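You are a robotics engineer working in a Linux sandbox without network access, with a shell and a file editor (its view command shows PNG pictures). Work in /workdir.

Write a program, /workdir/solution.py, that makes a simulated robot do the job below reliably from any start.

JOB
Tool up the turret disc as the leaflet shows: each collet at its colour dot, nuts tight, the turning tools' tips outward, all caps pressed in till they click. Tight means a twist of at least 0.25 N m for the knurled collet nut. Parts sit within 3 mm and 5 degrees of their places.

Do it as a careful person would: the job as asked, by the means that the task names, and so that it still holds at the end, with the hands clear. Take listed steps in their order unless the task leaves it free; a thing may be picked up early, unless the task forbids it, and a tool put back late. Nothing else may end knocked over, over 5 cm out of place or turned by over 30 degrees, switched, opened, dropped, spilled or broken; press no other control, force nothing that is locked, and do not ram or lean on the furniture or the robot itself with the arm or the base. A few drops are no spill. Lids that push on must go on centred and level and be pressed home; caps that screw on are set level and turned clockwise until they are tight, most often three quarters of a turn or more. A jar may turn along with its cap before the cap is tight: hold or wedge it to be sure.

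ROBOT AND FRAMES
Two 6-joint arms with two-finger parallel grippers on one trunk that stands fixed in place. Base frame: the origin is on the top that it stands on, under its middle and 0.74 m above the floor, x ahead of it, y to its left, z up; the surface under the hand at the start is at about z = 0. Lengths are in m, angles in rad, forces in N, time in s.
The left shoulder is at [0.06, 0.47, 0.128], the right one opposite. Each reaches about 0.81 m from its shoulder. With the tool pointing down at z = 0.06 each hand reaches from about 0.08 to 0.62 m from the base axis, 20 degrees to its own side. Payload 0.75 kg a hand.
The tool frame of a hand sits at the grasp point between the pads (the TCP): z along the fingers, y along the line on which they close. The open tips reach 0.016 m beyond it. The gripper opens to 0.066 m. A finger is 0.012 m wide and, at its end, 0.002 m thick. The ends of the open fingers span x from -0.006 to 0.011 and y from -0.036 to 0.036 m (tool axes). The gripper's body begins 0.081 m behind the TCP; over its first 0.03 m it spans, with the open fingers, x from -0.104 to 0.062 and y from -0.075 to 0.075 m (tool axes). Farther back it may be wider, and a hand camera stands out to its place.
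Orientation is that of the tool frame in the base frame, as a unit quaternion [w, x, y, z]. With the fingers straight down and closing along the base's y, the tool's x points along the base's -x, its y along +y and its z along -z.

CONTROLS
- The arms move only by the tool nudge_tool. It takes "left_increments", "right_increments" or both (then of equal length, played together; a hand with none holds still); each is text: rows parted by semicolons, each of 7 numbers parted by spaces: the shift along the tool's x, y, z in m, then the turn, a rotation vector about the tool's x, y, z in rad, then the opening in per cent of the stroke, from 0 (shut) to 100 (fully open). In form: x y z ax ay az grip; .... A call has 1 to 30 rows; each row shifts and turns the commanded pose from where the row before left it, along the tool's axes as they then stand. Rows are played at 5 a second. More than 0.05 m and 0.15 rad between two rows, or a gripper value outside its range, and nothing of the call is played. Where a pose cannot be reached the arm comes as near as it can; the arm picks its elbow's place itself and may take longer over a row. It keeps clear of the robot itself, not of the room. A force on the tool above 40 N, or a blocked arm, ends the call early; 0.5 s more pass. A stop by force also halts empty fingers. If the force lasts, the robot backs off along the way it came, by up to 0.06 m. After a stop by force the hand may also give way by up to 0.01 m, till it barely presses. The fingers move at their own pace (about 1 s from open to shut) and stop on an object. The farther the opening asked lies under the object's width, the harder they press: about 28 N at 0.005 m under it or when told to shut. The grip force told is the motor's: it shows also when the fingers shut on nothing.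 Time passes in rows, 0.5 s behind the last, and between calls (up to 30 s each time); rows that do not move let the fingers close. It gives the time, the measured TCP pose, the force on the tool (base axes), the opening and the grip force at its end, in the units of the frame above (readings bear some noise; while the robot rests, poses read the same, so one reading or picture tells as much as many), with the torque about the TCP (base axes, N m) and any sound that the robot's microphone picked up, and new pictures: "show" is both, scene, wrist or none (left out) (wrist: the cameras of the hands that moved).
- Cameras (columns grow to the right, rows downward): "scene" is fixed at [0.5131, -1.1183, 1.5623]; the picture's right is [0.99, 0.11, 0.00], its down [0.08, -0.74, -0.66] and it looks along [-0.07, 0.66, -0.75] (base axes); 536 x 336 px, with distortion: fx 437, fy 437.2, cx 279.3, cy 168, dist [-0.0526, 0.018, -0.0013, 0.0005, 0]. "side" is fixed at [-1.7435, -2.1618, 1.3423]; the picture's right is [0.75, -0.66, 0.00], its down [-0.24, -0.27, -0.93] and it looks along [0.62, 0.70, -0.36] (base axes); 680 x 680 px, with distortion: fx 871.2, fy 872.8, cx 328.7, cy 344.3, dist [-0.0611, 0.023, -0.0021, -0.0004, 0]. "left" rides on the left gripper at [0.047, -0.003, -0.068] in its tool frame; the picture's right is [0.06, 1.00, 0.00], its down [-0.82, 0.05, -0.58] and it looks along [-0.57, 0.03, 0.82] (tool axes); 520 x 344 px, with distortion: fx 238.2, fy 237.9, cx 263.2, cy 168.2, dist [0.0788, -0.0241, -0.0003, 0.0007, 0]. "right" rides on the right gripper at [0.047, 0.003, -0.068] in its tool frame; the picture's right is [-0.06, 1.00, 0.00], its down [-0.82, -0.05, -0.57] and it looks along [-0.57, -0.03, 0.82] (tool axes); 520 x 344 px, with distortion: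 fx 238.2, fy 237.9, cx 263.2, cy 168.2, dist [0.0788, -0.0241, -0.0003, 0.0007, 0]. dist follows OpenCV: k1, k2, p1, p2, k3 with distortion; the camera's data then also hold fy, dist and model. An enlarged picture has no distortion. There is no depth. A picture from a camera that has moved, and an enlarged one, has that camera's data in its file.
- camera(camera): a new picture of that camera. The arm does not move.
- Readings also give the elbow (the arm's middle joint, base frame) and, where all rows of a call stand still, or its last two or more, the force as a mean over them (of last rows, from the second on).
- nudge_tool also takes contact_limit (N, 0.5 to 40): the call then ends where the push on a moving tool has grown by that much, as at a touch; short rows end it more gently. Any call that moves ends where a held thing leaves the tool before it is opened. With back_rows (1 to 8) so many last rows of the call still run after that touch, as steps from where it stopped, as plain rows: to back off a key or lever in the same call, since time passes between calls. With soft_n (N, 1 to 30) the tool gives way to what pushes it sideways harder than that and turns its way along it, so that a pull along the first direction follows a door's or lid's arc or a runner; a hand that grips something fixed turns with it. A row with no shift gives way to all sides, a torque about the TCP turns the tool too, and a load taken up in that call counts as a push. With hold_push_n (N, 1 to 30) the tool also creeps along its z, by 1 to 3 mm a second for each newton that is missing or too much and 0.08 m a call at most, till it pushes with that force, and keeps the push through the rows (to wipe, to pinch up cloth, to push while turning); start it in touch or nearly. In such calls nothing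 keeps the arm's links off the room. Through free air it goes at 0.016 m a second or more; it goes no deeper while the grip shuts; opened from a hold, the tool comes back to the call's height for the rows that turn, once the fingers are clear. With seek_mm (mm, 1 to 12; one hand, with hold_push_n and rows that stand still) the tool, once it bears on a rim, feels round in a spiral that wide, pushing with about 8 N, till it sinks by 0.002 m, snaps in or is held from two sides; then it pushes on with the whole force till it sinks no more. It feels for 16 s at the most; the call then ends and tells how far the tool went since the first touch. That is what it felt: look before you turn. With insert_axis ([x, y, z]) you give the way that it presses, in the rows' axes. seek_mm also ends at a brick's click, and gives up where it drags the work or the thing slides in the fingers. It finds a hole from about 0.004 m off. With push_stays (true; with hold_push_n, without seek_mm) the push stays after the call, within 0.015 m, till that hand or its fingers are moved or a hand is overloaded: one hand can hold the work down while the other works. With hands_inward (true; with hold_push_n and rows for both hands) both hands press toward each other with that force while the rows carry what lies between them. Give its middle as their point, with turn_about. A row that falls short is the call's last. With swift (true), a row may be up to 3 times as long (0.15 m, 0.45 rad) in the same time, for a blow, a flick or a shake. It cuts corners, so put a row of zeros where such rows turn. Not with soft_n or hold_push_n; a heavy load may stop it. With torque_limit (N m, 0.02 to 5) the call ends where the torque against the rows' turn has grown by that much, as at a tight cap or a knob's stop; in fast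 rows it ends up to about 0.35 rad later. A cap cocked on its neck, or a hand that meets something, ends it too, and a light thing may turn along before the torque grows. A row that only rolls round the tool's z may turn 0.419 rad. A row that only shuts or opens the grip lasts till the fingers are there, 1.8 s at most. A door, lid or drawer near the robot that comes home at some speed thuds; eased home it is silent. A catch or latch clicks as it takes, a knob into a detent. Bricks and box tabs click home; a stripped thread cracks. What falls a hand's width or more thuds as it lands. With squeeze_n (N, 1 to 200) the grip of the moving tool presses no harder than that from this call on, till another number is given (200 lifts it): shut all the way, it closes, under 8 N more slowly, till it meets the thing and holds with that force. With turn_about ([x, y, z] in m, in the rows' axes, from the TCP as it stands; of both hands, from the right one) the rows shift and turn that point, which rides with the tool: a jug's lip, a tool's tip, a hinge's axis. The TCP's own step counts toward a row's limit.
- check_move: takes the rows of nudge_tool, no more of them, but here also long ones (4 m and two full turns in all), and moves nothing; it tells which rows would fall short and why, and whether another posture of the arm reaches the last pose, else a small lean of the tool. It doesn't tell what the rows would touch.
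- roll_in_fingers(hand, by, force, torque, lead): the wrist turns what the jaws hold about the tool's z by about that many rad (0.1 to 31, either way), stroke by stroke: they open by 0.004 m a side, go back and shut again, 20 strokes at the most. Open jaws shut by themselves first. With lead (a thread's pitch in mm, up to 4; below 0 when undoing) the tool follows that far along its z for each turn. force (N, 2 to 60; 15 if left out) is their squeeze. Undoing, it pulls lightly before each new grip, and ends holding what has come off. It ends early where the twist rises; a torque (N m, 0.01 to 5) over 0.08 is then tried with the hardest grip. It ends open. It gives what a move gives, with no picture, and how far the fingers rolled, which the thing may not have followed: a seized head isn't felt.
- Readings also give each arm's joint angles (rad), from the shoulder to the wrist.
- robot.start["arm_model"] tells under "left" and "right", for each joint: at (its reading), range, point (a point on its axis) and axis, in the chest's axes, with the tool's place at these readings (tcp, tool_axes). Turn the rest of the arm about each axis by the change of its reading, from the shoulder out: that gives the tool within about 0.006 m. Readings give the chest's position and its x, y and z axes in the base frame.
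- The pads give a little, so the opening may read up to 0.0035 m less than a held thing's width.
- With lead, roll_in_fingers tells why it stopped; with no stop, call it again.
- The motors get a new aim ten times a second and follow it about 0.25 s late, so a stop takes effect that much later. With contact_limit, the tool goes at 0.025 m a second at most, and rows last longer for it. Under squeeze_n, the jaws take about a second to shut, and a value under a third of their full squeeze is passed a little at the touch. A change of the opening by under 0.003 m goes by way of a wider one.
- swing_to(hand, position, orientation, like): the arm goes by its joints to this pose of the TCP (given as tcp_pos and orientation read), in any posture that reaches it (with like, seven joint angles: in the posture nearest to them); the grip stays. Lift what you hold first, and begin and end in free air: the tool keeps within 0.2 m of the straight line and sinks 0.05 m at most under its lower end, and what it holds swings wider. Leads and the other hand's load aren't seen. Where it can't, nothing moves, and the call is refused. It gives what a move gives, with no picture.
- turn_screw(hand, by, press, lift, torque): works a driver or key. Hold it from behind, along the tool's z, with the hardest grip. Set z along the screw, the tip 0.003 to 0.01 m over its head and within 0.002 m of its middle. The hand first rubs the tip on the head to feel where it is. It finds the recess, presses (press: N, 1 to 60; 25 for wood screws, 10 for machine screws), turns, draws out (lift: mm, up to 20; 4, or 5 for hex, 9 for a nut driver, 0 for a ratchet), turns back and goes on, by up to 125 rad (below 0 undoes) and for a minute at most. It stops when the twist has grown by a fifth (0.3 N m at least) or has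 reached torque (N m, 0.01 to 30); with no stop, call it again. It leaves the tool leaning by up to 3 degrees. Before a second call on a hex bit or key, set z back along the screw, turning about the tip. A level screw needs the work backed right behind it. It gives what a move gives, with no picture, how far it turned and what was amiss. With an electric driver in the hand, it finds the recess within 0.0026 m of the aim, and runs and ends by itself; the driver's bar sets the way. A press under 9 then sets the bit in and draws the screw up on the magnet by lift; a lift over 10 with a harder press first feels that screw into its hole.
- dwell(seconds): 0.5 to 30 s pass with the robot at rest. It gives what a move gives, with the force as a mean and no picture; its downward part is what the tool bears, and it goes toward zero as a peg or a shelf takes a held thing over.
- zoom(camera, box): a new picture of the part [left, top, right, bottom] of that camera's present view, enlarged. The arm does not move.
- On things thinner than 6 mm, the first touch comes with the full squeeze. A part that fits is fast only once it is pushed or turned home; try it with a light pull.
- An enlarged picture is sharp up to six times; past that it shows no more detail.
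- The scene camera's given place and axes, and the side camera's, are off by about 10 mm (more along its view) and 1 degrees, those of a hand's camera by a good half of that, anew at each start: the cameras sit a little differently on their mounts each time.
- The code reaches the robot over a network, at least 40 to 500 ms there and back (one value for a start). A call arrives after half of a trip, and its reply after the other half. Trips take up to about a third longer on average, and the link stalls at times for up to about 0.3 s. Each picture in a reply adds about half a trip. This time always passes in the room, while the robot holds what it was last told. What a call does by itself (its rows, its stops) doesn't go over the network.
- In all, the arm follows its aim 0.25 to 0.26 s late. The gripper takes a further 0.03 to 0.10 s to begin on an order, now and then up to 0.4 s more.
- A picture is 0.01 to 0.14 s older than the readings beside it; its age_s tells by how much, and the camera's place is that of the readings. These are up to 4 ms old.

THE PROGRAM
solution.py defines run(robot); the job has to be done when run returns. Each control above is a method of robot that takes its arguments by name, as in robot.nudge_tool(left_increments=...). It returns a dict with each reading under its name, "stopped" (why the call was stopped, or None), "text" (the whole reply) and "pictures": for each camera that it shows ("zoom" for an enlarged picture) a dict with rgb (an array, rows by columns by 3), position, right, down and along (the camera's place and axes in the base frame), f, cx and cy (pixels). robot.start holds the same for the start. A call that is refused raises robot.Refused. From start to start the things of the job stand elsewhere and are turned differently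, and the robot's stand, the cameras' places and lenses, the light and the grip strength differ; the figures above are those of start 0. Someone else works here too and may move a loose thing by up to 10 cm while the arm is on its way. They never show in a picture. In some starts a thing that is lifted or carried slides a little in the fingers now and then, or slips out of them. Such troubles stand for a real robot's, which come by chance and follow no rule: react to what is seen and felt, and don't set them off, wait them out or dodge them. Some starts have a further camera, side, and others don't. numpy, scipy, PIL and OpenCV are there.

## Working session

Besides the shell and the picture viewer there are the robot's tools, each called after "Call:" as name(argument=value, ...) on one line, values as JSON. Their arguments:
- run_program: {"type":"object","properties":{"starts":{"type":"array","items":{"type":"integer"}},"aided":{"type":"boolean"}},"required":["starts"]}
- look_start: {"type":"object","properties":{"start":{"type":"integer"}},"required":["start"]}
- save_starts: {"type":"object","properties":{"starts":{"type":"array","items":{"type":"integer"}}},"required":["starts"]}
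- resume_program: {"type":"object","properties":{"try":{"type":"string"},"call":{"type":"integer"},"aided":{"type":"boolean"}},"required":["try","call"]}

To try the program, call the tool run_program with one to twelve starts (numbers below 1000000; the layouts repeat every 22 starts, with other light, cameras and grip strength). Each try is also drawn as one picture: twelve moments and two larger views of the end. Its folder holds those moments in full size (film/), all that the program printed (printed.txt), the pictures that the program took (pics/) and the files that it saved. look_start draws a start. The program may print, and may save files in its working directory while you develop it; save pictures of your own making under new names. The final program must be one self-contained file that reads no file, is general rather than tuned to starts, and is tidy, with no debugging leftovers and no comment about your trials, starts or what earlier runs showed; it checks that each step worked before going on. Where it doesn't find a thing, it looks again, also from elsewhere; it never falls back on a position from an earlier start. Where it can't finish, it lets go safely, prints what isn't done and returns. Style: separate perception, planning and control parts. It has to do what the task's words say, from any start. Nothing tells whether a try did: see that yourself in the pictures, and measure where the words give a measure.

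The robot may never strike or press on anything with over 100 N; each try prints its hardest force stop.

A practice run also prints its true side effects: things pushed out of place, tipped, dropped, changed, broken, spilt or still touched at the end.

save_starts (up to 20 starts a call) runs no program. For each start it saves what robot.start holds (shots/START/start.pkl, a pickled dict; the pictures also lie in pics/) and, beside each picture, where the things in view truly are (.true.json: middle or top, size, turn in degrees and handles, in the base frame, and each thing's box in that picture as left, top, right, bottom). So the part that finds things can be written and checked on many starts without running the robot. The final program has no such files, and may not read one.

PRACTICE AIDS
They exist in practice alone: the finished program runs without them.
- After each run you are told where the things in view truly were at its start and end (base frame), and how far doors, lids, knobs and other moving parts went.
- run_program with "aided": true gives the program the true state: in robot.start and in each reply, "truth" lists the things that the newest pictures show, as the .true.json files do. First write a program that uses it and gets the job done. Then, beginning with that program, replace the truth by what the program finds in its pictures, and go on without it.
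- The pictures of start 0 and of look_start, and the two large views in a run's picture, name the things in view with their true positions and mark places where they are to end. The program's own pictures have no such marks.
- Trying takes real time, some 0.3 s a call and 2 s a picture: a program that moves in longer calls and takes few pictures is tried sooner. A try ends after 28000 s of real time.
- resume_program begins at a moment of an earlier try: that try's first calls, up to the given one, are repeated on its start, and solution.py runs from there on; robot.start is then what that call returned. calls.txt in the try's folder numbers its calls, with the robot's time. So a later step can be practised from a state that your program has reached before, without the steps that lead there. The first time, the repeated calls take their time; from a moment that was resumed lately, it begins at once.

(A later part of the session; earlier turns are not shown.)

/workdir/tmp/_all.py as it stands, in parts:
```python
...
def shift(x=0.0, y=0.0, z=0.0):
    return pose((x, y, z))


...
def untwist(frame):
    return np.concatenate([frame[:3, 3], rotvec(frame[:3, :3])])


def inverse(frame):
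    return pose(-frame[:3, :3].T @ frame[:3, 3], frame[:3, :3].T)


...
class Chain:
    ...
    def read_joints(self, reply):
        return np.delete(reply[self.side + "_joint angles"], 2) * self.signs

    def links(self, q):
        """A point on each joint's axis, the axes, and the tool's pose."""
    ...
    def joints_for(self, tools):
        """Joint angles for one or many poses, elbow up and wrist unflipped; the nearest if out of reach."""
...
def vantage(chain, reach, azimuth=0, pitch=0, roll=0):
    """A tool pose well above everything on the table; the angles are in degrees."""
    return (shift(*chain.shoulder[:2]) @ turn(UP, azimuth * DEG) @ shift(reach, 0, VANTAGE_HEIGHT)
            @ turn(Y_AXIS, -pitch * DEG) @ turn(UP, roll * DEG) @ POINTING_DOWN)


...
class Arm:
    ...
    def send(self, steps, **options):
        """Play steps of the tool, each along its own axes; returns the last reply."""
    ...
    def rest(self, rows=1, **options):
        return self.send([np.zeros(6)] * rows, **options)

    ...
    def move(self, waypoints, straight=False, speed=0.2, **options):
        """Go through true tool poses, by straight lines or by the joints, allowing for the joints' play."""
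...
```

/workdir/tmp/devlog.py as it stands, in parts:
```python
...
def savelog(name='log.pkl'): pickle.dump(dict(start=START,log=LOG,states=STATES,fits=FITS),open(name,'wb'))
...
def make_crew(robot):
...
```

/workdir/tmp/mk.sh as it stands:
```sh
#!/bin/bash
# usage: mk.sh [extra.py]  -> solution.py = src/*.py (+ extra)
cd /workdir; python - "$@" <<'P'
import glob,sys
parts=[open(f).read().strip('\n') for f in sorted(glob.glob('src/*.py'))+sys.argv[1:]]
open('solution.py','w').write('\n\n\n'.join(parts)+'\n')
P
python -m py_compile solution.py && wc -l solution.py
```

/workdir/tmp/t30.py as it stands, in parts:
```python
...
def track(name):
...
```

```bash
cd /workdir; python tmp/t30.py 024_start134 1 130 | cut -c1-140
```

```text
1 l  1 dc [ 25.3  -8.4  99.0  -0.1 -99.0] dq [ 24.3   2.1  99.0   0.3 -99.0] lead [  1.0 -10.5  14.3  -0.4 -15.0] 
2 l  1 dc [  0.0   0.0   0.0   0.0   0.0] dq [  1.4   0.4   2.4  -1.5  -1.5] lead [ -0.4 -11.0  11.9   1.1 -13.4] 
3 l  1 dc [  0.0   0.0   0.0   0.0   0.0] dq [  0.0   0.0   0.3  -0.0  -0.3] lead [ -0.4 -11.0  11.6   1.1 -13.1] 
4 l  1 dc [  0.0   0.0   0.0   0.0   0.0] dq [ -0.0  -0.5   0.7  -0.0  -0.2] lead [ -0.3 -10.5  10.9   1.1 -12.9] 
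5 l  1 dc [  0.0   0.0   0.0   0.0   0.0] dq [  0.2  -0.3   0.7   0.0  -0.4] lead [ -0.5 -10.2  10.2   1.1 -12.5] 
6 l  1 dc [  0.0   0.0   0.0   0.0   0.0] dq [  0.0   0.0   0.0   0.0   0.0] lead [ -0.5 -10.2  10.2   1.1 -12.5] 
7 l  1 dc [  0.0   0.1   3.1   0.0  -3.3] dq [ -0.1  -1.0   1.7   0.2  -3.5] lead [ -0.4  -9.1  11.7   0.9 -12.2] 
8 l  1 dc [  0.0   0.1   3.1   0.0  -3.3] dq [ -1.4   2.0  -1.4   1.5  -1.8] lead [  1.0 -11.0  16.3  -0.6 -13.7] 
9 l  1 dc [  0.0   0.2   3.1   0.0  -3.3] dq [  0.1  -0.8  10.2   0.0  -9.3] lead [  0.9 -10.0   9.2  -0.6  -7.6] 
10 l  1 dc [  0.0   0.2   3.1   0.0  -3.3] dq [  0.0   0.0   0.3  -0.0  -0.3] lead [  0.9  -9.8  12.0  -0.6 -10.6] 
11 l  1 dc [  0.0   0.2   3.1   0.0  -3.3] dq [  0.6  -1.1   1.5  -1.1  -4.7] lead [  0.3  -8.6  13.6   0.5  -9.1] 
12 l  1 dc [  0.0   0.2   3.1   0.0  -3.3] dq [  0.0   1.2   2.3  -0.2  -0.7] lead [  0.2  -9.6  14.4   0.7 -11.6] 
13 l  1 dc [  0.0   0.2   3.1   0.0  -3.3] dq [  1.1  -1.8  10.9  -1.5  -7.8] lead [ -0.8  -7.5   6.5   2.2  -7.1] 
14 l  1 dc [  0.0   0.2   3.0   0.0  -3.3] dq [  0.0   0.5  -0.7   0.0   0.2] lead [ -0.9  -7.8  10.2   2.2 -10.5] 
15 l  1 dc [  0.0   0.2   3.0   0.0  -3.3] dq [ -0.9  -0.4   4.5   1.5  -5.4] lead [  0.0  -7.2   8.7   0.7  -8.4] 
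16 l  1 dc [  0.0   0.2   3.0   0.0  -3.2] dq [  0.1  -0.7   1.3   0.2  -3.4] lead [ -0.1  -6.3  10.4   0.5  -8.2] 
17 l  1 dc [  0.0   0.2   3.0   0.0  -3.2] dq [ -0.3   0.8   2.9   0.0  -3.7] lead [  0.2  -6.8  10.5   0.5  -7.7] 
18 l  1 dc [  0.0   0.3   3.0   0.0  -3.2] dq [  0.4   1.4   4.1  -0.2  -2.6] lead [ -0.2  -8.0   9.4   0.7  -8.3] 
19 l  1 dc [  0.0   0.3   3.0   0.0  -3.2] dq [ -0.1  -1.4   2.3   0.2  -3.7] lead [ -0.1  -6.3  10.1   0.5  -7.8] 
20 l  1 dc [  0.0   0.3   3.0   0.0  -3.2] dq [  0.2   0.4   1.2   0.0  -1.5] lead [ -0.3  -6.4  11.9   0.5  -9.6] 
21 l  1 dc [  0.0   0.3   2.9   0.0  -3.2] dq [ -0.0  -0.3   2.1   0.2  -4.6] lead [ -0.3  -5.7  12.7   0.2  -8.2] 
22 l  1 dc [  0.0   0.3   2.9   0.0  -3.2] dq [ -0.5   0.0   2.6  -0.0  -2.7] lead [  0.2  -5.5  13.0   0.2  -8.7] 
23 l  1 dc [  0.0   0.3   2.9   0.0  -3.2] dq [  0.1  -1.0   3.8   0.0  -2.8] lead [  0.1  -4.1  12.1   0.2  -9.2] 
24 l  1 dc [  0.0   0.3   2.9   0.0  -3.2] dq [  0.7   0.8   3.2  -1.5  -2.7] lead [ -0.6  -4.6  11.8   1.8  -9.7] 
25 l  1 dc [  0.0   0.3   2.9   0.0  -3.2] dq [  0.2   0.1   3.8   0.0  -4.0] lead [ -0.7  -4.4  10.8   1.8  -8.9] 
26 l  1 dc [  0.0   0.3   2.9   0.0  -3.2] dq [ -0.6   0.7   0.7   1.3   0.1] lead [ -0.1  -4.8  13.0   0.5 -12.3] 
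27 l  1 dc [  0.0   0.4   2.9   0.0  -3.2] dq [  0.1  -0.3   4.5   0.0  -4.2] lead [ -0.2  -4.1  11.4   0.5 -11.3] 
28 l  1 dc [  0.0   0.4   2.8   0.0  -3.2] dq [ -0.1  -1.4   2.6   0.2  -4.0] lead [ -0.1  -2.3  11.6   0.2 -10.5] 
29 l  1 dc [  0.0   0.4   2.8   0.0  -3.2] dq [  0.2   1.0   5.7   0.0  -6.6] lead [ -0.3  -2.9   8.8   0.2  -7.1] 
30 l  1 dc [  0.0   0.4   2.8   0.0  -3.2] dq [  0.7  -0.0   0.4  -1.3  -1.9] lead [ -1.0  -2.5  11.2   1.5  -8.4] 
31 l  1 dc [  0.0   0.0   0.0   0.0   0.0] dq [ -0.8   0.9  -0.6   1.3   1.2] lead [ -0.2  -3.4  11.8   0.2  -9.6] 
32 l  1 dc [  0.0   0.0   0.0   0.0   0.0] dq [  0.2  -0.2   0.6   0.0  -0.4] lead [ -0.3  -3.2  11.1   0.2  -9.2] 
33 l  1 dc [  0.0   0.0   0.0   0.0   0.0] dq [  0.0   0.1   0.8  -0.0  -1.0] lead [ -0.3  -3.3  10.3   0.2  -8.2] 
34 l  1 dc [ -0.0  -0.4  -2.8  -0.0   3.2] dq [  0.0   0.0   0.3  -0.0  -0.3] lead [ -0.3  -3.7   7.2   0.2  -4.7] 
35 l  1 dc [ -0.0  -0.4  -2.8  -0.0   3.2] dq [  0.2   0.7  -1.3  -0.2   3.4] lead [ -0.5  -4.7   5.6   0.5  -4.9] 
36 l  1 dc [ -0.0  -0.4  -2.8  -0.0   3.2] dq [ -0.1  -1.5   1.5  -0.2   2.9] lead [ -0.4  -3.6   1.3   0.7  -4.6] 
37 l  1 dc [ -0.0  -0.4  -2.9  -0.0   3.2] dq [ -0.1  -1.5   1.4  -0.0   0.1] lead [ -0.4  -2.4  -3.0   0.7  -1.4] 
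38 l  1 dc [ -0.0  -0.3  -2.9  -0.0   3.2] dq [  0.2   0.2  -0.6   0.0   0.4] lead [ -0.5  -3.0  -5.3   0.7   1.4] 
39 l  1 dc [ -0.0  -0.3  -2.9  -0.0   3.2] dq [  0.2   0.7  -0.7  -0.2   2.8] lead [ -0.7  -4.0  -7.5   0.9   1.8] 
40 l  1 dc [ -0.0  -0.3  -2.9  -0.0   3.2] dq [ -0.7  -1.2  -1.0   1.3   3.7] lead [ -0.0  -3.2  -9.4  -0.4   1.3] 
41 l  1 dc [ -0.0  -0.3  -2.9  -0.0   3.2] dq [ -0.3   1.1  -5.2  -0.0   4.1] lead [  0.2  -4.6  -7.1  -0.4   0.4] 
42 l  1 dc [ -0.0  -0.3  -2.9  -0.0   3.2] dq [  0.5  -0.3  -4.0   0.0   4.2] lead [ -0.3  -4.6  -6.0  -0.4  -0.6] 
43 l  1 dc [ -0.0  -0.3  -2.9  -0.0   3.2] dq [  0.1  -1.2  -2.7  -1.3   2.4] lead [ -0.4  -3.7  -6.2   0.9   0.3] 
44 l  1 dc [ -0.0  -0.3  -3.0  -0.0   3.2] dq [ -0.6   1.0  -2.0   1.3   2.6] lead [  0.2  -5.0  -7.2  -0.4   0.9] 
45 l  1 dc [ -0.0  -0.3  -3.0  -0.0   3.2] dq [  0.5   0.0  -6.8  -1.3   5.2] lead [ -0.3  -5.3  -3.4   0.9  -1.0] 
46 l  1 dc [ -0.0  -0.3  -3.0  -0.0   3.2] dq [  0.1  -0.8   0.2   0.0   0.7] lead [ -0.5  -4.7  -6.5   0.9   1.5] 
47 l  1 dc [ -0.0  -0.2  -3.0  -0.0   3.2] dq [ -0.6   0.3  -3.4   1.3   4.6] lead [  0.2  -5.3  -6.1  -0.4   0.2] 
48 l  1 dc [ -0.0  -0.2  -3.0  -0.0   3.2] dq [  0.2  -0.2  -5.1   0.2   2.5] lead [ -0.0  -5.3  -4.0  -0.6   0.9] 
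49 l  1 dc [ -0.0  -0.2  -3.0  -0.0   3.3] dq [ -0.3  -0.2  -3.0  -0.0   3.3] lead [  0.3  -5.3  -4.0  -0.6   0.9] 
50 l  1 dc [ -0.0  -0.2  -3.0  -0.0   3.3] dq [  0.6  -0.6  -0.1  -1.5   2.0] lead [ -0.3  -4.9  -7.0   0.9   2.2] 
51 l  1 dc [ -0.0  -0.2  -3.1  -0.0   3.3] dq [ -0.5   0.5  -4.1   1.3   5.1] lead [  0.2  -5.6  -5.9  -0.4   0.3] 
52 l  1 dc [ -0.0  -0.2  -3.1  -0.0   3.3] dq [  0.9   0.5  -2.1  -1.5   2.8] lead [ -0.7  -6.3  -6.9   1.1   0.8] 
53 l  1 dc [ -0.0  -0.2  -3.1  -0.0   3.3] dq [  0.2  -0.0  -3.6   0.0   3.7] lead [ -0.9  -6.5  -6.4   1.1   0.4] 
54 l  1 dc [ -0.0  -0.2  -3.1  -0.0   3.3] dq [ -0.2  -0.4  -2.1  -0.0   2.5] lead [ -0.7  -6.2  -7.4   1.1   1.1] 
55 l  1 dc [ -0.0  -0.2  -3.1  -0.0   3.3] dq [ -0.7  -0.3  -5.9   1.5   4.9] lead [ -0.1  -6.1  -4.6  -0.4  -0.5] 
56 l  1 dc [ -0.0  -0.1  -3.1  -0.0   3.3] dq [  0.9   0.1  -0.8  -1.5   2.0] lead [ -0.9  -6.3  -6.9   1.1   0.8] 
57 l  1 dc [ -0.0  -0.1  -3.1  -0.0   3.3] dq [ -0.5   0.3  -9.5   0.2   6.3] lead [ -0.4  -6.8  -0.6   0.9  -2.3] 
58 l  1 dc [  0.0   0.0   0.0   0.0   0.0] dq [ -0.5  -0.7   0.3   1.5  -0.9] lead [  0.1  -6.1  -0.9  -0.6  -1.4] 
59 l  1 dc [  0.0   0.0   0.0   0.0   0.0] dq [ -0.2   0.2  -1.0  -0.0   0.8] lead [  0.2  -6.3   0.1  -0.6  -2.2] 
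60 l  1 dc [  0.0   0.0   0.0   0.0   0.0] dq [  1.3  -0.7  -0.0  -1.3  -0.8] lead [ -1.1  -5.6   0.1   0.7  -1.4] 
61 l  1 dc [  0.0   0.8  15.6   0.0 -16.4] dq [ -0.4   1.5   1.3   0.4  -8.4] lead [ -0.6  -6.3  14.4   0.2  -9.4] 
62 l  1 dc [  0.0   1.1  15.2   0.0 -16.3] dq [  0.1   0.1  15.5   0.0 -15.6] lead [ -0.8  -5.4  14.2   0.2 -10.0] 
63 l  1 dc [  0.0   1.3  14.8   0.0 -16.2] dq [ -0.2   0.8  18.9  -0.2 -16.9] lead [ -0.5  -4.8  10.1   0.4  -9.3] 
64 l  1 dc [  0.0   1.6  14.5   0.0 -16.1] dq [ -0.1   0.5  14.7   0.2 -18.0] lead [ -0.5  -3.7   9.8   0.2  -7.4] 
65 l  1 dc [  0.0   1.9  14.1   0.0 -16.0] dq [ -0.1  -1.0  14.8  -0.0 -13.8] lead [ -0.4  -0.8   9.2   0.2  -9.6] 
66 l  1 dc [  0.0   2.1  13.8   0.0 -15.9] dq [  0.0  -0.5  14.5  -1.1 -18.3] lead [ -0.4   1.8   8.5   1.3  -7.2] 
67 l  1 dc [  0.0   0.0   0.0   0.0   0.0] dq [  0.2  -0.2   0.9  -0.0  -0.7] lead [ -0.6   2.0   7.6   1.3  -6.5] 
68 l  1 dc [  0.0   0.0   0.0   0.0   0.0] dq [  0.2  -0.2   0.9  -0.0  -0.7] lead [ -0.7   2.2   6.7   1.3  -5.7] 
69 l  1 dc [ -0.0  -2.1 -13.8  -0.0  15.9] dq [ -0.1   1.9  -4.7   0.6  12.7] lead [ -0.7  -1.9  -2.5   0.7  -2.5] 
70 l  1 dc [ -0.0  -1.9 -14.1  -0.0  16.0] dq [ -0.2  -2.3  -9.9  -0.0  12.2] lead [ -0.5  -1.5  -6.7   0.7   1.3] 
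71 l  1 dc [ -0.0  -1.6 -14.5  -0.0  16.1] dq [  0.1   0.2 -16.4   1.3  17.7] lead [ -0.6  -3.3  -4.8  -0.6  -0.3] 
72 l  1 dc [ -0.0  -1.3 -14.8  -0.0  16.2] dq [ -0.1  -0.1 -14.5  -0.2  17.5] lead [ -0.5  -4.5  -5.1  -0.4  -1.6] 
73 l  1 dc [ -0.0  -1.1 -15.2  -0.0  16.3] dq [  0.2   0.1 -14.8   0.0  14.7] lead [ -0.7  -5.7  -5.5  -0.4  -0.0] 
74 l  1 dc [ -0.0  -0.8 -15.6  -0.0  16.4] dq [  0.9  -0.0 -19.0  -1.3  17.5] lead [ -1.6  -6.5  -2.0   0.9  -1.2] 
75 l  1 dc [  0.0   0.0   0.0   0.0   0.0] dq [ -0.9  -0.7  -0.0   1.5  -0.6] lead [ -0.7  -5.8  -2.0  -0.6  -0.6] 
76 l  1 dc [  0.0   0.0   0.0   0.0   0.0] dq [  0.0   0.5  -1.0   0.0   0.5] lead [ -0.8  -6.3  -1.0  -0.6  -1.1] 
77 l  4 dc [  0.0   0.8  15.6   0.0 -16.4] dq [  0.7   0.5   0.3  -2.4  -6.6] lead [ -1.5  -5.9  14.3   1.7 -10.8] 
78 l  4 dc [  0.0   1.1  15.2   0.0 -16.3] dq [ -1.0   0.6  16.2   1.5 -18.1] lead [ -0.4  -5.5  13.3   0.2  -9.0] 
79 l  4 dc [  0.0   1.3  14.8   0.0 -16.2] dq [  0.5   0.2  13.7   0.0 -13.9] lead [ -0.9  -4.4  14.4   0.2 -11.3] 
80 l  4 dc [  0.0   1.6  14.5   0.0 -16.1] dq [  0.2  -0.2  19.7   0.0 -19.5] lead [ -1.1  -2.5   9.2   0.2  -7.9] 
81 l  4 dc [  0.0   1.9  14.1   0.0 -16.0] dq [ -0.5   0.6  11.5   0.2 -15.0] lead [ -0.6  -1.3  11.9   0.0  -9.0] 
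82 l  4 dc [  0.0   2.1  13.8   0.0 -15.9] dq [  0.5  -0.8  18.6  -1.3 -19.3] lead [ -1.1   1.7   7.0   1.3  -5.6] 
83 l  4 dc [ -0.0  -2.1 -13.8  -0.0  15.9] dq [ -0.5  -0.0  -2.3   1.9  13.8] lead [ -0.6  -0.4  -4.5  -0.6  -3.5] 
84 l  4 dc [ -0.0  -1.9 -14.1  -0.0  16.0] dq [ -0.1   0.1 -13.5  -0.0  13.5] lead [ -0.5  -2.4  -5.1  -0.6  -0.9] 
85 l  4 dc [ -0.0  -1.6 -14.5  -0.0  16.1] dq [  1.0   0.8 -12.8  -1.7  16.1] lead [ -1.5  -4.8  -6.7   1.1  -0.9] 
86 l  4 dc [ -0.0  -1.3 -14.8  -0.0  16.2] dq [  0.7  -2.0 -18.0  -1.1  15.6] lead [ -2.1  -4.2  -3.6   2.2  -0.4] 
87 l  4 dc [ -0.0  -1.1 -15.2  -0.0  16.3] dq [ -1.4   0.3 -15.4   2.6  18.2] lead [ -0.7  -5.5  -3.4  -0.4  -2.3] 
88 l  4 dc [ -0.0  -0.8 -15.6  -0.0  16.4] dq [  0.6   0.2 -17.3  -1.3  15.6] lead [ -1.3  -6.5  -1.7   0.9  -1.5] 
89 l  1 dc [ -1.8  -2.3   3.1  -0.0  -0.9] dq [ -0.7  -0.9   0.9   1.5  -1.3] lead [ -2.4  -7.8   0.5  -0.6  -1.1] 
90 l  1 dc [ -1.8  -2.2   3.1  -0.0  -0.9] dq [ -0.2   0.2  -0.7  -0.0   0.4] lead [ -4.1 -10.3   4.3  -0.6  -2.4] 
91 l  1 dc [ -1.8  -2.2   3.1  -0.0  -0.9] dq [ -1.5  -0.1  -0.2  -0.0   0.3] lead [ -4.4 -12.5   7.6  -0.6  -3.5] 
92 l  1 dc [ -1.8  -2.2   3.1  -0.0  -0.9] dq [ -2.4  -0.6   2.8  -1.6  -1.0] lead [ -3.8 -14.1   7.9   0.9  -3.4] 
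93 l  1 dc [ -1.9  -2.2   3.1  -0.0  -0.8] dq [ -0.0  -0.5   0.7  -0.0  -0.2] lead [ -5.6 -15.8  10.3   0.9  -4.1] 
94 l  1 dc [ -1.9  -2.2   3.1  -0.0  -0.8] dq [ -2.5   0.7   1.4   1.0   2.2] lead [ -5.0 -18.7  11.9  -0.1  -7.2] 
95 l  1 dc [ -1.9  -2.2   3.0  -0.0  -0.8] dq [ -1.7  -2.3   7.5  -0.3  -2.4] lead [ -5.2 -18.7   7.4   0.2  -5.6] 
96 l  1 dc [ -1.9  -2.2   3.0  -0.0  -0.8] dq [ -3.5   0.7  -0.7  -0.1  -0.0] lead [ -3.5 -21.6  11.1   0.3  -6.3] 
97 l  1 dc [ -1.9  -2.2   3.0  -0.0  -0.8] dq [  0.6  -1.7   0.6  -1.3  -0.5] lead [ -6.0 -22.2  13.5   1.5  -6.7] 
98 l  1 dc [ -1.9  -2.2   3.0  -0.0  -0.8] dq [ -2.6  -4.2   3.5   1.5  -0.6] lead [ -5.2 -20.1  13.0   0.0  -6.9] 
99 l  1 dc [ -1.9  -2.2   3.0  -0.0  -0.8] dq [ -2.6  -0.8   2.5  -0.3   1.1] lead [ -4.5 -21.5  13.5   0.3  -8.8] 
100 l  1 dc [ -1.9  -2.2   3.0  -0.0  -0.8] dq [ -1.2  -3.3   3.6   0.3  -3.1] lead [ -5.1 -20.4  12.9   0.1  -6.6] 
101 l  1 dc [ -1.9  -2.2   3.0  -0.0  -0.8] dq [ -2.2  -2.2   2.7  -0.3   2.3] lead [ -4.8 -20.4  13.2   0.4  -9.6] 
102 l  1 dc [ -1.9  -2.2   2.9  -0.0  -0.8] dq [ -2.3  -4.1   4.7   1.5  -1.8] lead [ -4.4 -18.4  11.4  -1.1  -8.6] 
103 l  1 dc [  1.9   2.2  -2.9   0.0   0.8] dq [ -0.0  -0.5   0.7  -0.0  -0.2] lead [ -2.4 -15.8   7.8  -1.1  -7.6] 
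104 l  1 dc [  1.9   2.2  -3.0   0.0   0.8] dq [  0.6  -1.1   1.5  -1.3  -1.9] lead [ -1.1 -12.6   3.4   0.1  -4.9] 
105 l  1 dc [  1.9   2.2  -3.0   0.0   0.8] dq [  0.0  -0.0  -0.6   0.0   0.7] lead [  0.8 -10.3   1.1   0.2  -4.7] 
106 l  1 dc [  1.9   2.2  -3.0   0.0   0.8] dq [  0.2   0.2  -0.6   0.0   0.4] lead [  2.5  -8.4  -1.3   0.1  -4.3] 
107 l  1 dc [  1.9   2.2  -3.0   0.0   0.8] dq [  1.9   0.4  -1.5   0.0   1.2] lead [  2.4  -6.6  -2.8   0.1  -4.7] 
108 l  1 dc [  1.9   2.2  -3.0   0.0   0.8] dq [ -0.1  -1.1  -0.2   0.3  -1.5] lead [  4.4  -3.3  -5.5  -0.2  -2.3] 
109 l  1 dc [  1.9   2.2  -3.0   0.0   0.8] dq [  3.8  -0.1  -0.2   0.0   0.3] lead [  2.5  -1.1  -8.3  -0.2  -1.8] 
110 l  1 dc [  1.9   2.2  -3.0   0.0   0.8] dq [  0.9   0.9  -4.9   0.3   1.2] lead [  3.4   0.2  -6.4  -0.5  -2.2] 
111 l  1 dc [  1.9   2.2  -3.1   0.0   0.8] dq [  2.3   0.1  -6.5  -1.0   2.1] lead [  3.0   2.3  -2.9   0.5  -3.4] 
112 l  1 dc [  1.9   2.2  -3.1   0.0   0.8] dq [  0.2   0.2  -0.9  -0.0   0.7] lead [  4.6   4.4  -5.1   0.5  -3.3] 
113 l  1 dc [  1.8   2.2  -3.1   0.0   0.9] dq [  2.1   0.6  -3.5   0.3   0.1] lead [  4.4   6.0  -4.7   0.2  -2.5] 
114 l  1 dc [  1.8   2.2  -3.1   0.0   0.9] dq [  2.9   3.1  -2.7   0.0  -0.5] lead [  3.3   5.1  -5.1   0.2  -1.2] 
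115 l  1 dc [  1.8   2.2  -3.1   0.0   0.9] dq [  1.4   3.1  -3.6   0.0   0.5] lead [  3.7   4.3  -4.7   0.2  -0.9] 
116 l  1 dc [  1.8   2.3  -3.1   0.0   0.9] dq [  2.5   1.6  -4.2   0.0   2.6] lead [  3.1   5.0  -3.6   0.2  -2.6] 
```

```bash
cd /workdir; cat > tmp/e10.py <<'E'
def run(robot):
    crew,_=make_crew(robot); arm=crew.arms[0]; ch=arm.chain
    T=shift(z=-.13)@vantage(ch,.42,-35,0); arm.move([T]); arm.rest(); c=ch.joints_for(arm.reading)
    for j in (5,3,4,0):
        for k in range(44):
            d=np.zeros(6); d[j]=1.2e-3*(1 if k<24 else -1)
            arm.send([untwist(inverse(ch.links(c)[2])@ch.links(c+d)[2])]); c=c+d
    savelog()
E
tmp/mk.sh tmp/devlog.py tmp/e10.py
```

```text
2716 solution.py
```

Call:
run_program(starts=[134])

```text
start 134: the program ran to its end; ended at 149 s after 178 calls; force stops 0; side effects: none; picture: runs/027_start134/film.png
truly, at the start (base frame, m): collet holder middle [0.551, 0.37, 0.037], turned -135.0 degrees; red collet middle [0.411, -0.119, 0.038], turned -72.0 degrees; gold spot drill middle [0.467, -0.078, 0.037], turned -72.0 degrees; collet holder middle [0.577, 0.532, 0.037], turned -146.0 degrees; yellow collet middle [0.434, -0.19, 0.038], turned -72.0 degrees; black twist drill middle [0.482, -0.124, 0.042], turned -72.0 degrees; collet holder middle [0.212, 0.186, 0.037], turned -2.0 degrees; green collet middle [0.457, -0.261, 0.038], turned -72.0 degrees; silver reamer middle [0.497, -0.17, 0.041], turned -72.0 degrees; turning holder middle [0.112, 0.249, 0.037], turned -118.0 degrees; black facing tool middle [0.503, -0.218, 0.039], turned -72.0 degrees; turning holder middle [0.247, 0.434, 0.023], turned -122.0 degrees; silver threading tool middle [0.519, -0.264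, 0.039], turned -72.0 degrees; knurled collet nut middle [0.283, -0.006, 0.013], turned 79.0 degrees; knurled collet nut middle [0.223, -0.078, 0.013], turned 31.0 degrees; knurled collet nut middle [0.324, -0.26, 0.013], turned -10.0 degrees
truly, at the end (base frame, m): collet holder middle [0.551, 0.37, 0.037], turned -135.0 degrees; red collet middle [0.411, -0.119, 0.038], turned -72.0 degrees; gold spot drill middle [0.467, -0.078, 0.037], turned -72.0 degrees; collet holder middle [0.577, 0.532, 0.037], turned -146.0 degrees; yellow collet middle [0.434, -0.19, 0.038], turned -72.0 degrees; black twist drill middle [0.482, -0.124, 0.042], turned -72.0 degrees; collet holder middle [0.212, 0.186, 0.037], turned -2.0 degrees; green collet middle [0.457, -0.261, 0.038], turned -72.0 degrees; silver reamer middle [0.497, -0.17, 0.041], turned -72.0 degrees; turning holder middle [0.112, 0.249, 0.037], turned -118.0 degrees; black facing tool middle [0.503, -0.218, 0.039], turned -72.0 degrees; turning holder middle [0.247, 0.434, 0.023], turned -122.0 degrees; silver threading tool middle [0.519, -0.264, 0.039], turned -72.0 degrees; knurled collet nut middle [0.283, -0.006, 0.013], turned 79.0 degrees; knurled collet nut middle [0.223, -0.078, 0.013], turned 31.0 degrees; knurled collet nut middle [0.324, -0.26, 0.013], turned -10.0 degrees
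```

```bash
cd /workdir; cat > tmp/t35.py <<'E'
__name__='x'
exec(open('/workdir/tmp/t30.py').read())
np.set_printoptions(precision=0,suppress=True,linewidth=250,formatter=dict(float=lambda x:'%3.0f'%x))
R,o=track('027_start134'); ch=R.chains['left']
J=np.array([ch.read_joints(R.log[e['n']][3]) for e in o[1:]])*1e3
for b in range(4):
    s=J[b*44:(b+1)*44+1]; print((s[1:]-s[0]).T); print()
E
python tmp/t35.py
```

```text
[[  0   0   0   2   2   2   2   2   2   2   3   3   3   3   3   3   3   3   3   3   3   3   3   3   3   3   3   3   3   3   3   3   3   3   3   3   3   3   3   3   3   3   3   3]
 [  0   0   0   2   2   2   2   2   2   2   2   2   2   2   4   4   4   4   4   4   4   4   4   4   4   4   4   4   4   4   4   4   4   4   4   4   4   4   4   4   4   4   4   4]
 [  0   1   1   1   1   1   1   1   1   1   1   1   3   3   3   3   3   3   3   3   5   5   5   5   5   7   7   7   7   7   7   8   8   8   8   8   8   8   8   8  10  10  10  10]
 [  0   0   0   0   0   0   0   0   0   0  -2  -2  -2  -2  -2  -2  -2  -2  -2  -2  -2  -2  -2  -2  -2  -2  -2  -2  -2  -2  -2  -2  -2  -2  -2  -2  -2  -2  -2  -2  -2  -2  -2  -2]
 [  0   0   0   0   0   0   0  -1  -1  -1  -1  -1  -1  -1  -1  -1  -1  -3  -3  -7  -7  -7  -7  -7  -8  -8  -8  -8  -8  -8  -8  -8  -8  -8  -8  -8  -8  -8  -8  -8  -8  -8  -8  -8]
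 [  0   0   0   0  11  11  11  11  11  11  11  11  21  21  21  21  21  21  21  28  28  28  28  28  28  30  30  30  30  30  30  25  25  25  25  25  25  18  18  18  18  18  11  11]]

[[  0   0   0   0   0   0   0   0   0   0   0   0   0   0   0   0   0   0   0   0   0   0   0   0   0   0   0   0   0   0   0  -1  -1  -1  -1  -1  -1  -1  -1  -1  -1   0   0   0]
 [  0   0   0   0   0   0   0   0   0   0   0   0   0   0   1   1   1   1   1   1   1   1   1   1   1   1   1   1   1   1   1   1   1   1   1   1   1   1   1   1   1   1   1   1]
 [  0   0   0   0   0  -2  -2  -2  -2  -2  -2  -3  -3  -3  -3  -3  -3  -3  -3  -3  -3  -3  -3  -3  -3  -5  -5  -5  -5  -5  -5  -5  -5  -5  -3  -3  -3  -3  -3  -3  -3  -3  -3  -3]
 [  0   0   0   7   7   7   7   7   7   7  14  14  14  14  14  14  19  19  19  19  24  24  24  24  24  24  24  24  24  24  24  24  24  17  16  16  16  17  17  17   9   9   9   9]
 [ -2  -2  -2   0   0   0   0   0   1   1   3   3   5   5   5   5   5   5   5   5   5   1   1   1   1   3   3   3   3   3   3   3   3   3   3   3   3   3   1   1   1   1   3   3]
 [  0   0   0  -2  -2  -2  -2  -2  -2  -2  -2  -2  -2  -2  -2  -2  -2  -2  -2  -2  -2  -2  -2  -2  -2  -2  -2  -2  -2  -2  -2  -5  -5  -4  -4  -4  -4  -4  -4  -4   0   0   0   0]]

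[[  0   0   0   0   0   0   0   0   0   0   0   0   0   0   0   0   0   0   0   0   0   0   0   0   0   0   0   0   0   0   0   0   0   0   0   0   0   0   0   0   0   0   0   0]
 [  0   0   0   0   0   0   0   0   0   0   0   0   0   0   0   0   0   0   0   0   0   0   0   0   0   2   2   2   2   2   2   2   2   2   2   2   2   2   2   2   2   2   2   2]
 [  0   0   0   0   0   0   0   0   0   0   0   0   0   0   0   0   0   0   0   0   0   0   0   0   0  -2  -2  -2  -4  -6  -6  -7  -6  -6  -6  -4  -4  -4  -4  -6  -6  -6  -4  -4]
 [  0   0   0   0   0  -2  -2  -2  -2  -2  -2  -2  -2  -2  -4  -4  -4  -4  -4  -4  -4  -4  -2  -2  -2  -2  -2  -2  -2  -2  -2  -2  -2  -2  -2  -2  -2  -2  -2  -2  -2  -2  -2  -2]
 [  0   0   0   0   0   4   4   5   5   9   9  11  11  14  14  14  14  16  19  19  19  19  30  30  30  31  31  31  31  31  31  31  18  18  18  18  18  18  18  18  18  18   4   2]
 [  0   0   0   0   0   0   0   0   0   0   0   0   0   0   0   0   0   0   0   0   0   0   0   0   0   0   0   0   0   0   0   0   0   0   0   0   0   0   0   0   0   0   0   0]]

[[  0   0   2   2   2   4   4   4   7   7  11  11  11  11  14  14  16  16  16  20  20  23  25  25  25  25  25  25  25  25  23  20  20  20  20  18  14  14  14  11  11   9   9   7]
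 [  0   0   0   0   0   0   0   0   0   0   0   0   0   0   0   0   0   0   0   0   0   0   0   0   0   0   0   0   0   0   0   0   0   0   0   0   0   0   0   0   0   0   0   0]
 [  0   0   0   0   0   0   0   0   2   2   2   2   2   2   2   2   2   2   2   2   2   2   2   2   2   4   4   4   2   2   2   2   2   2   2   2   2   2   2   2   2   2   2   2]
 [  0   0   0   0   0   0   0   0   0   0   0   0   0   0   0   0   0   0   0   0   0   0   0   0   0   0   0   0   0   0   0   0   0   0   0   0   0   0   0   0   0   0   0   0]
 [  0   0   5   5   5   3   3   3   3   3   3   3   3   3   3   3   3   3   3   3   3   3   3   3   3   3   3   3   3   3   3   3   3   3   3   3   3   3   3   3   3   3   2   2]
 [  0   2   2  -2  -2  -2  -2  -2  -2  -2  -2  -2  -4  -4  -4  -4  -4  -4  -5  -5  -5  -4  -4  -4  -4  -4  -4  -4  -4  -5  -5  -5  -5  -5  -5  -5  -7  -7  -5  -5  -5  -5  -5  -7]]
```

```bash
cd /workdir; cat > tmp/t35.py <<'E'
__name__='x'
exec(open('/workdir/tmp/t30.py').read())
np.set_printoptions(precision=0,suppress=True,linewidth=250,formatter=dict(float=lambda x:'%3.0f'%x))
R,o=track('027_start134'); ch=R.chains['left']
def tau(n):
    r=R.log[n][3]; q=ch.read_joints(r); P,A,T=ch.links(q); F=np.array(r['left_wrist_force']); M=np.array(r['left_wrist_torque'])
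    return np.array([a@(M+np.cross(T[:3,3]-p,F)) for p,a in zip(P,A)])
J=np.array([ch.read_joints(R.log[e['n']][3]) for e in o[1:]])*1e3
T=np.array([tau(e['n']) for e in o[1:]])
for b,j in enumerate((5,3,4,0)):
    s=J[b*44:(b+1)*44+1]; print((s[1:]-s[0])[:,j]); print(-T[b*44+1:(b+1)*44+1,j]*100); print()
R,o=track('026_start134'); T=np.array([tau(e['n']) for e in o[1:]]); L=np.array([e['c']-e['q'] for e in o[1:]])*1e3
for j in range(6):
    print(j,'%.1f %.2f'%tuple(np.polyfit(L[:,j]/1e3,-T[:,j],1)), np.corrcoef(L[:,j],-T[:,j])[0,1], np.std(T[1:30,j]))
for j in (2,4): print(L[48:82,j]); print(-T[48:82,j]*100)
E
python tmp/t35.py
```

```text
[  0   0   0   0  11  11  11  11  11  11  11  11  21  21  21  21  21  21  21  28  28  28  28  28  28  30  30  30  30  30  30  25  25  25  25  25  25  18  18  18  18  18  11  11]
[  0  -1   1   0   1   4   3  -1  -2   3   0  -1   0   1  -1   0   1  -3  -0   3  -1  -1  -2  -3   4   2   2   0  -2   5   1  -1  -2  -1   3   1  -1  -3  -1  -1   1   1  -2   1]

[  0   0   0   7   7   7   7   7   7   7  14  14  14  14  14  14  19  19  19  19  24  24  24  24  24  24  24  24  24  24  24  24  24  17  16  16  16  17  17  17   9   9   9   9]
[  6  11   5   4  16   2   8  16   5  12   9  23  10  13  -1  14  10   4  14  19   8  -4 -12  10  -3 -13   1  -4  -1 -18   5  -2 -12  -8 -11  -5 -11 -21  -4   8  12 -15   4 -15]

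[  0   0   0   0   0   4   4   5   5   9   9  11  11  14  14  14  14  16  19  19  19  19  30  30  30  31  31  31  31  31  31  31  18  18  18  18  18  18  18  18  18  18   4   2]
[-50  71  85  58  54  -9 -59 -72  33 -56 -50   8  95   0   9   2   8  84  -3   4   6   3 -96 -69 -144 -141 -127 -156 -165 -157 -105 -71  69  53  47  23   6 -65 -52 -61 -50 -38  91  84]

[  0   0   2   2   2   4   4   4   7   7  11  11  11  11  14  14  16  16  16  20  20  23  25  25  25  25  25  25  25  25  23  20  20  20  20  18  14  14  14  11  11   9   9   7]
[  4  23  -4  13 -23 -25  38  59 -36 -26  -9   7   8 -14  47 -15   3  23  43   9  37   4  14  -2  25  24   3  -8 -11  -3   8  -3   0 -29   4 -26 -25 -43 -22 -16 -15 -28 -47  -6]

0 15.3 0.05 0.10427541934516384 0.19604725731013334
1 258.7 0.13 0.6881959607181887 0.3219020604403109
2 220.0 -0.92 0.8979974703493402 0.3776411030727825
3 7.4 -0.06 0.0748918081778366 0.10039119209379901
4 -99.7 -0.61 -0.6075455635572192 0.1383443685909057
5 0.1 0.01 0.010408100388382677 0.019476417605223718
[  2   3   4   5   5   5   6   9  11   9   8   6   4   2   0  -0  -1   4   9  14  10  12  16  11  14   7   1  -4  -6  -5  -7  -6  -6  -0]
[-34 -10 144  78 162 134 160  15  18   9  96  85  72  25 -58 -91 -132  18 152 179 168 151 124 130  97  17 -172 -113 -228 -272 -231 -237 -254 -63]
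[ -2  -3  -2  -4  -1  -2  -4  -8 -10  -8  -6  -4  -2   0   2  -1   1  -6  -5 -10  -6  -8  -9  -7  -9  -2  -1   1  -1  -0  -1  -1   0  -5]
[-25 -14  39  11  59  59  42 -30 -24 -39  11  22   8   9 -21 -40 -52  -5  42  43  40  21  -2  16  -9 -11 -94 -37 -118 -126 -97 -91 -101 -33]
```

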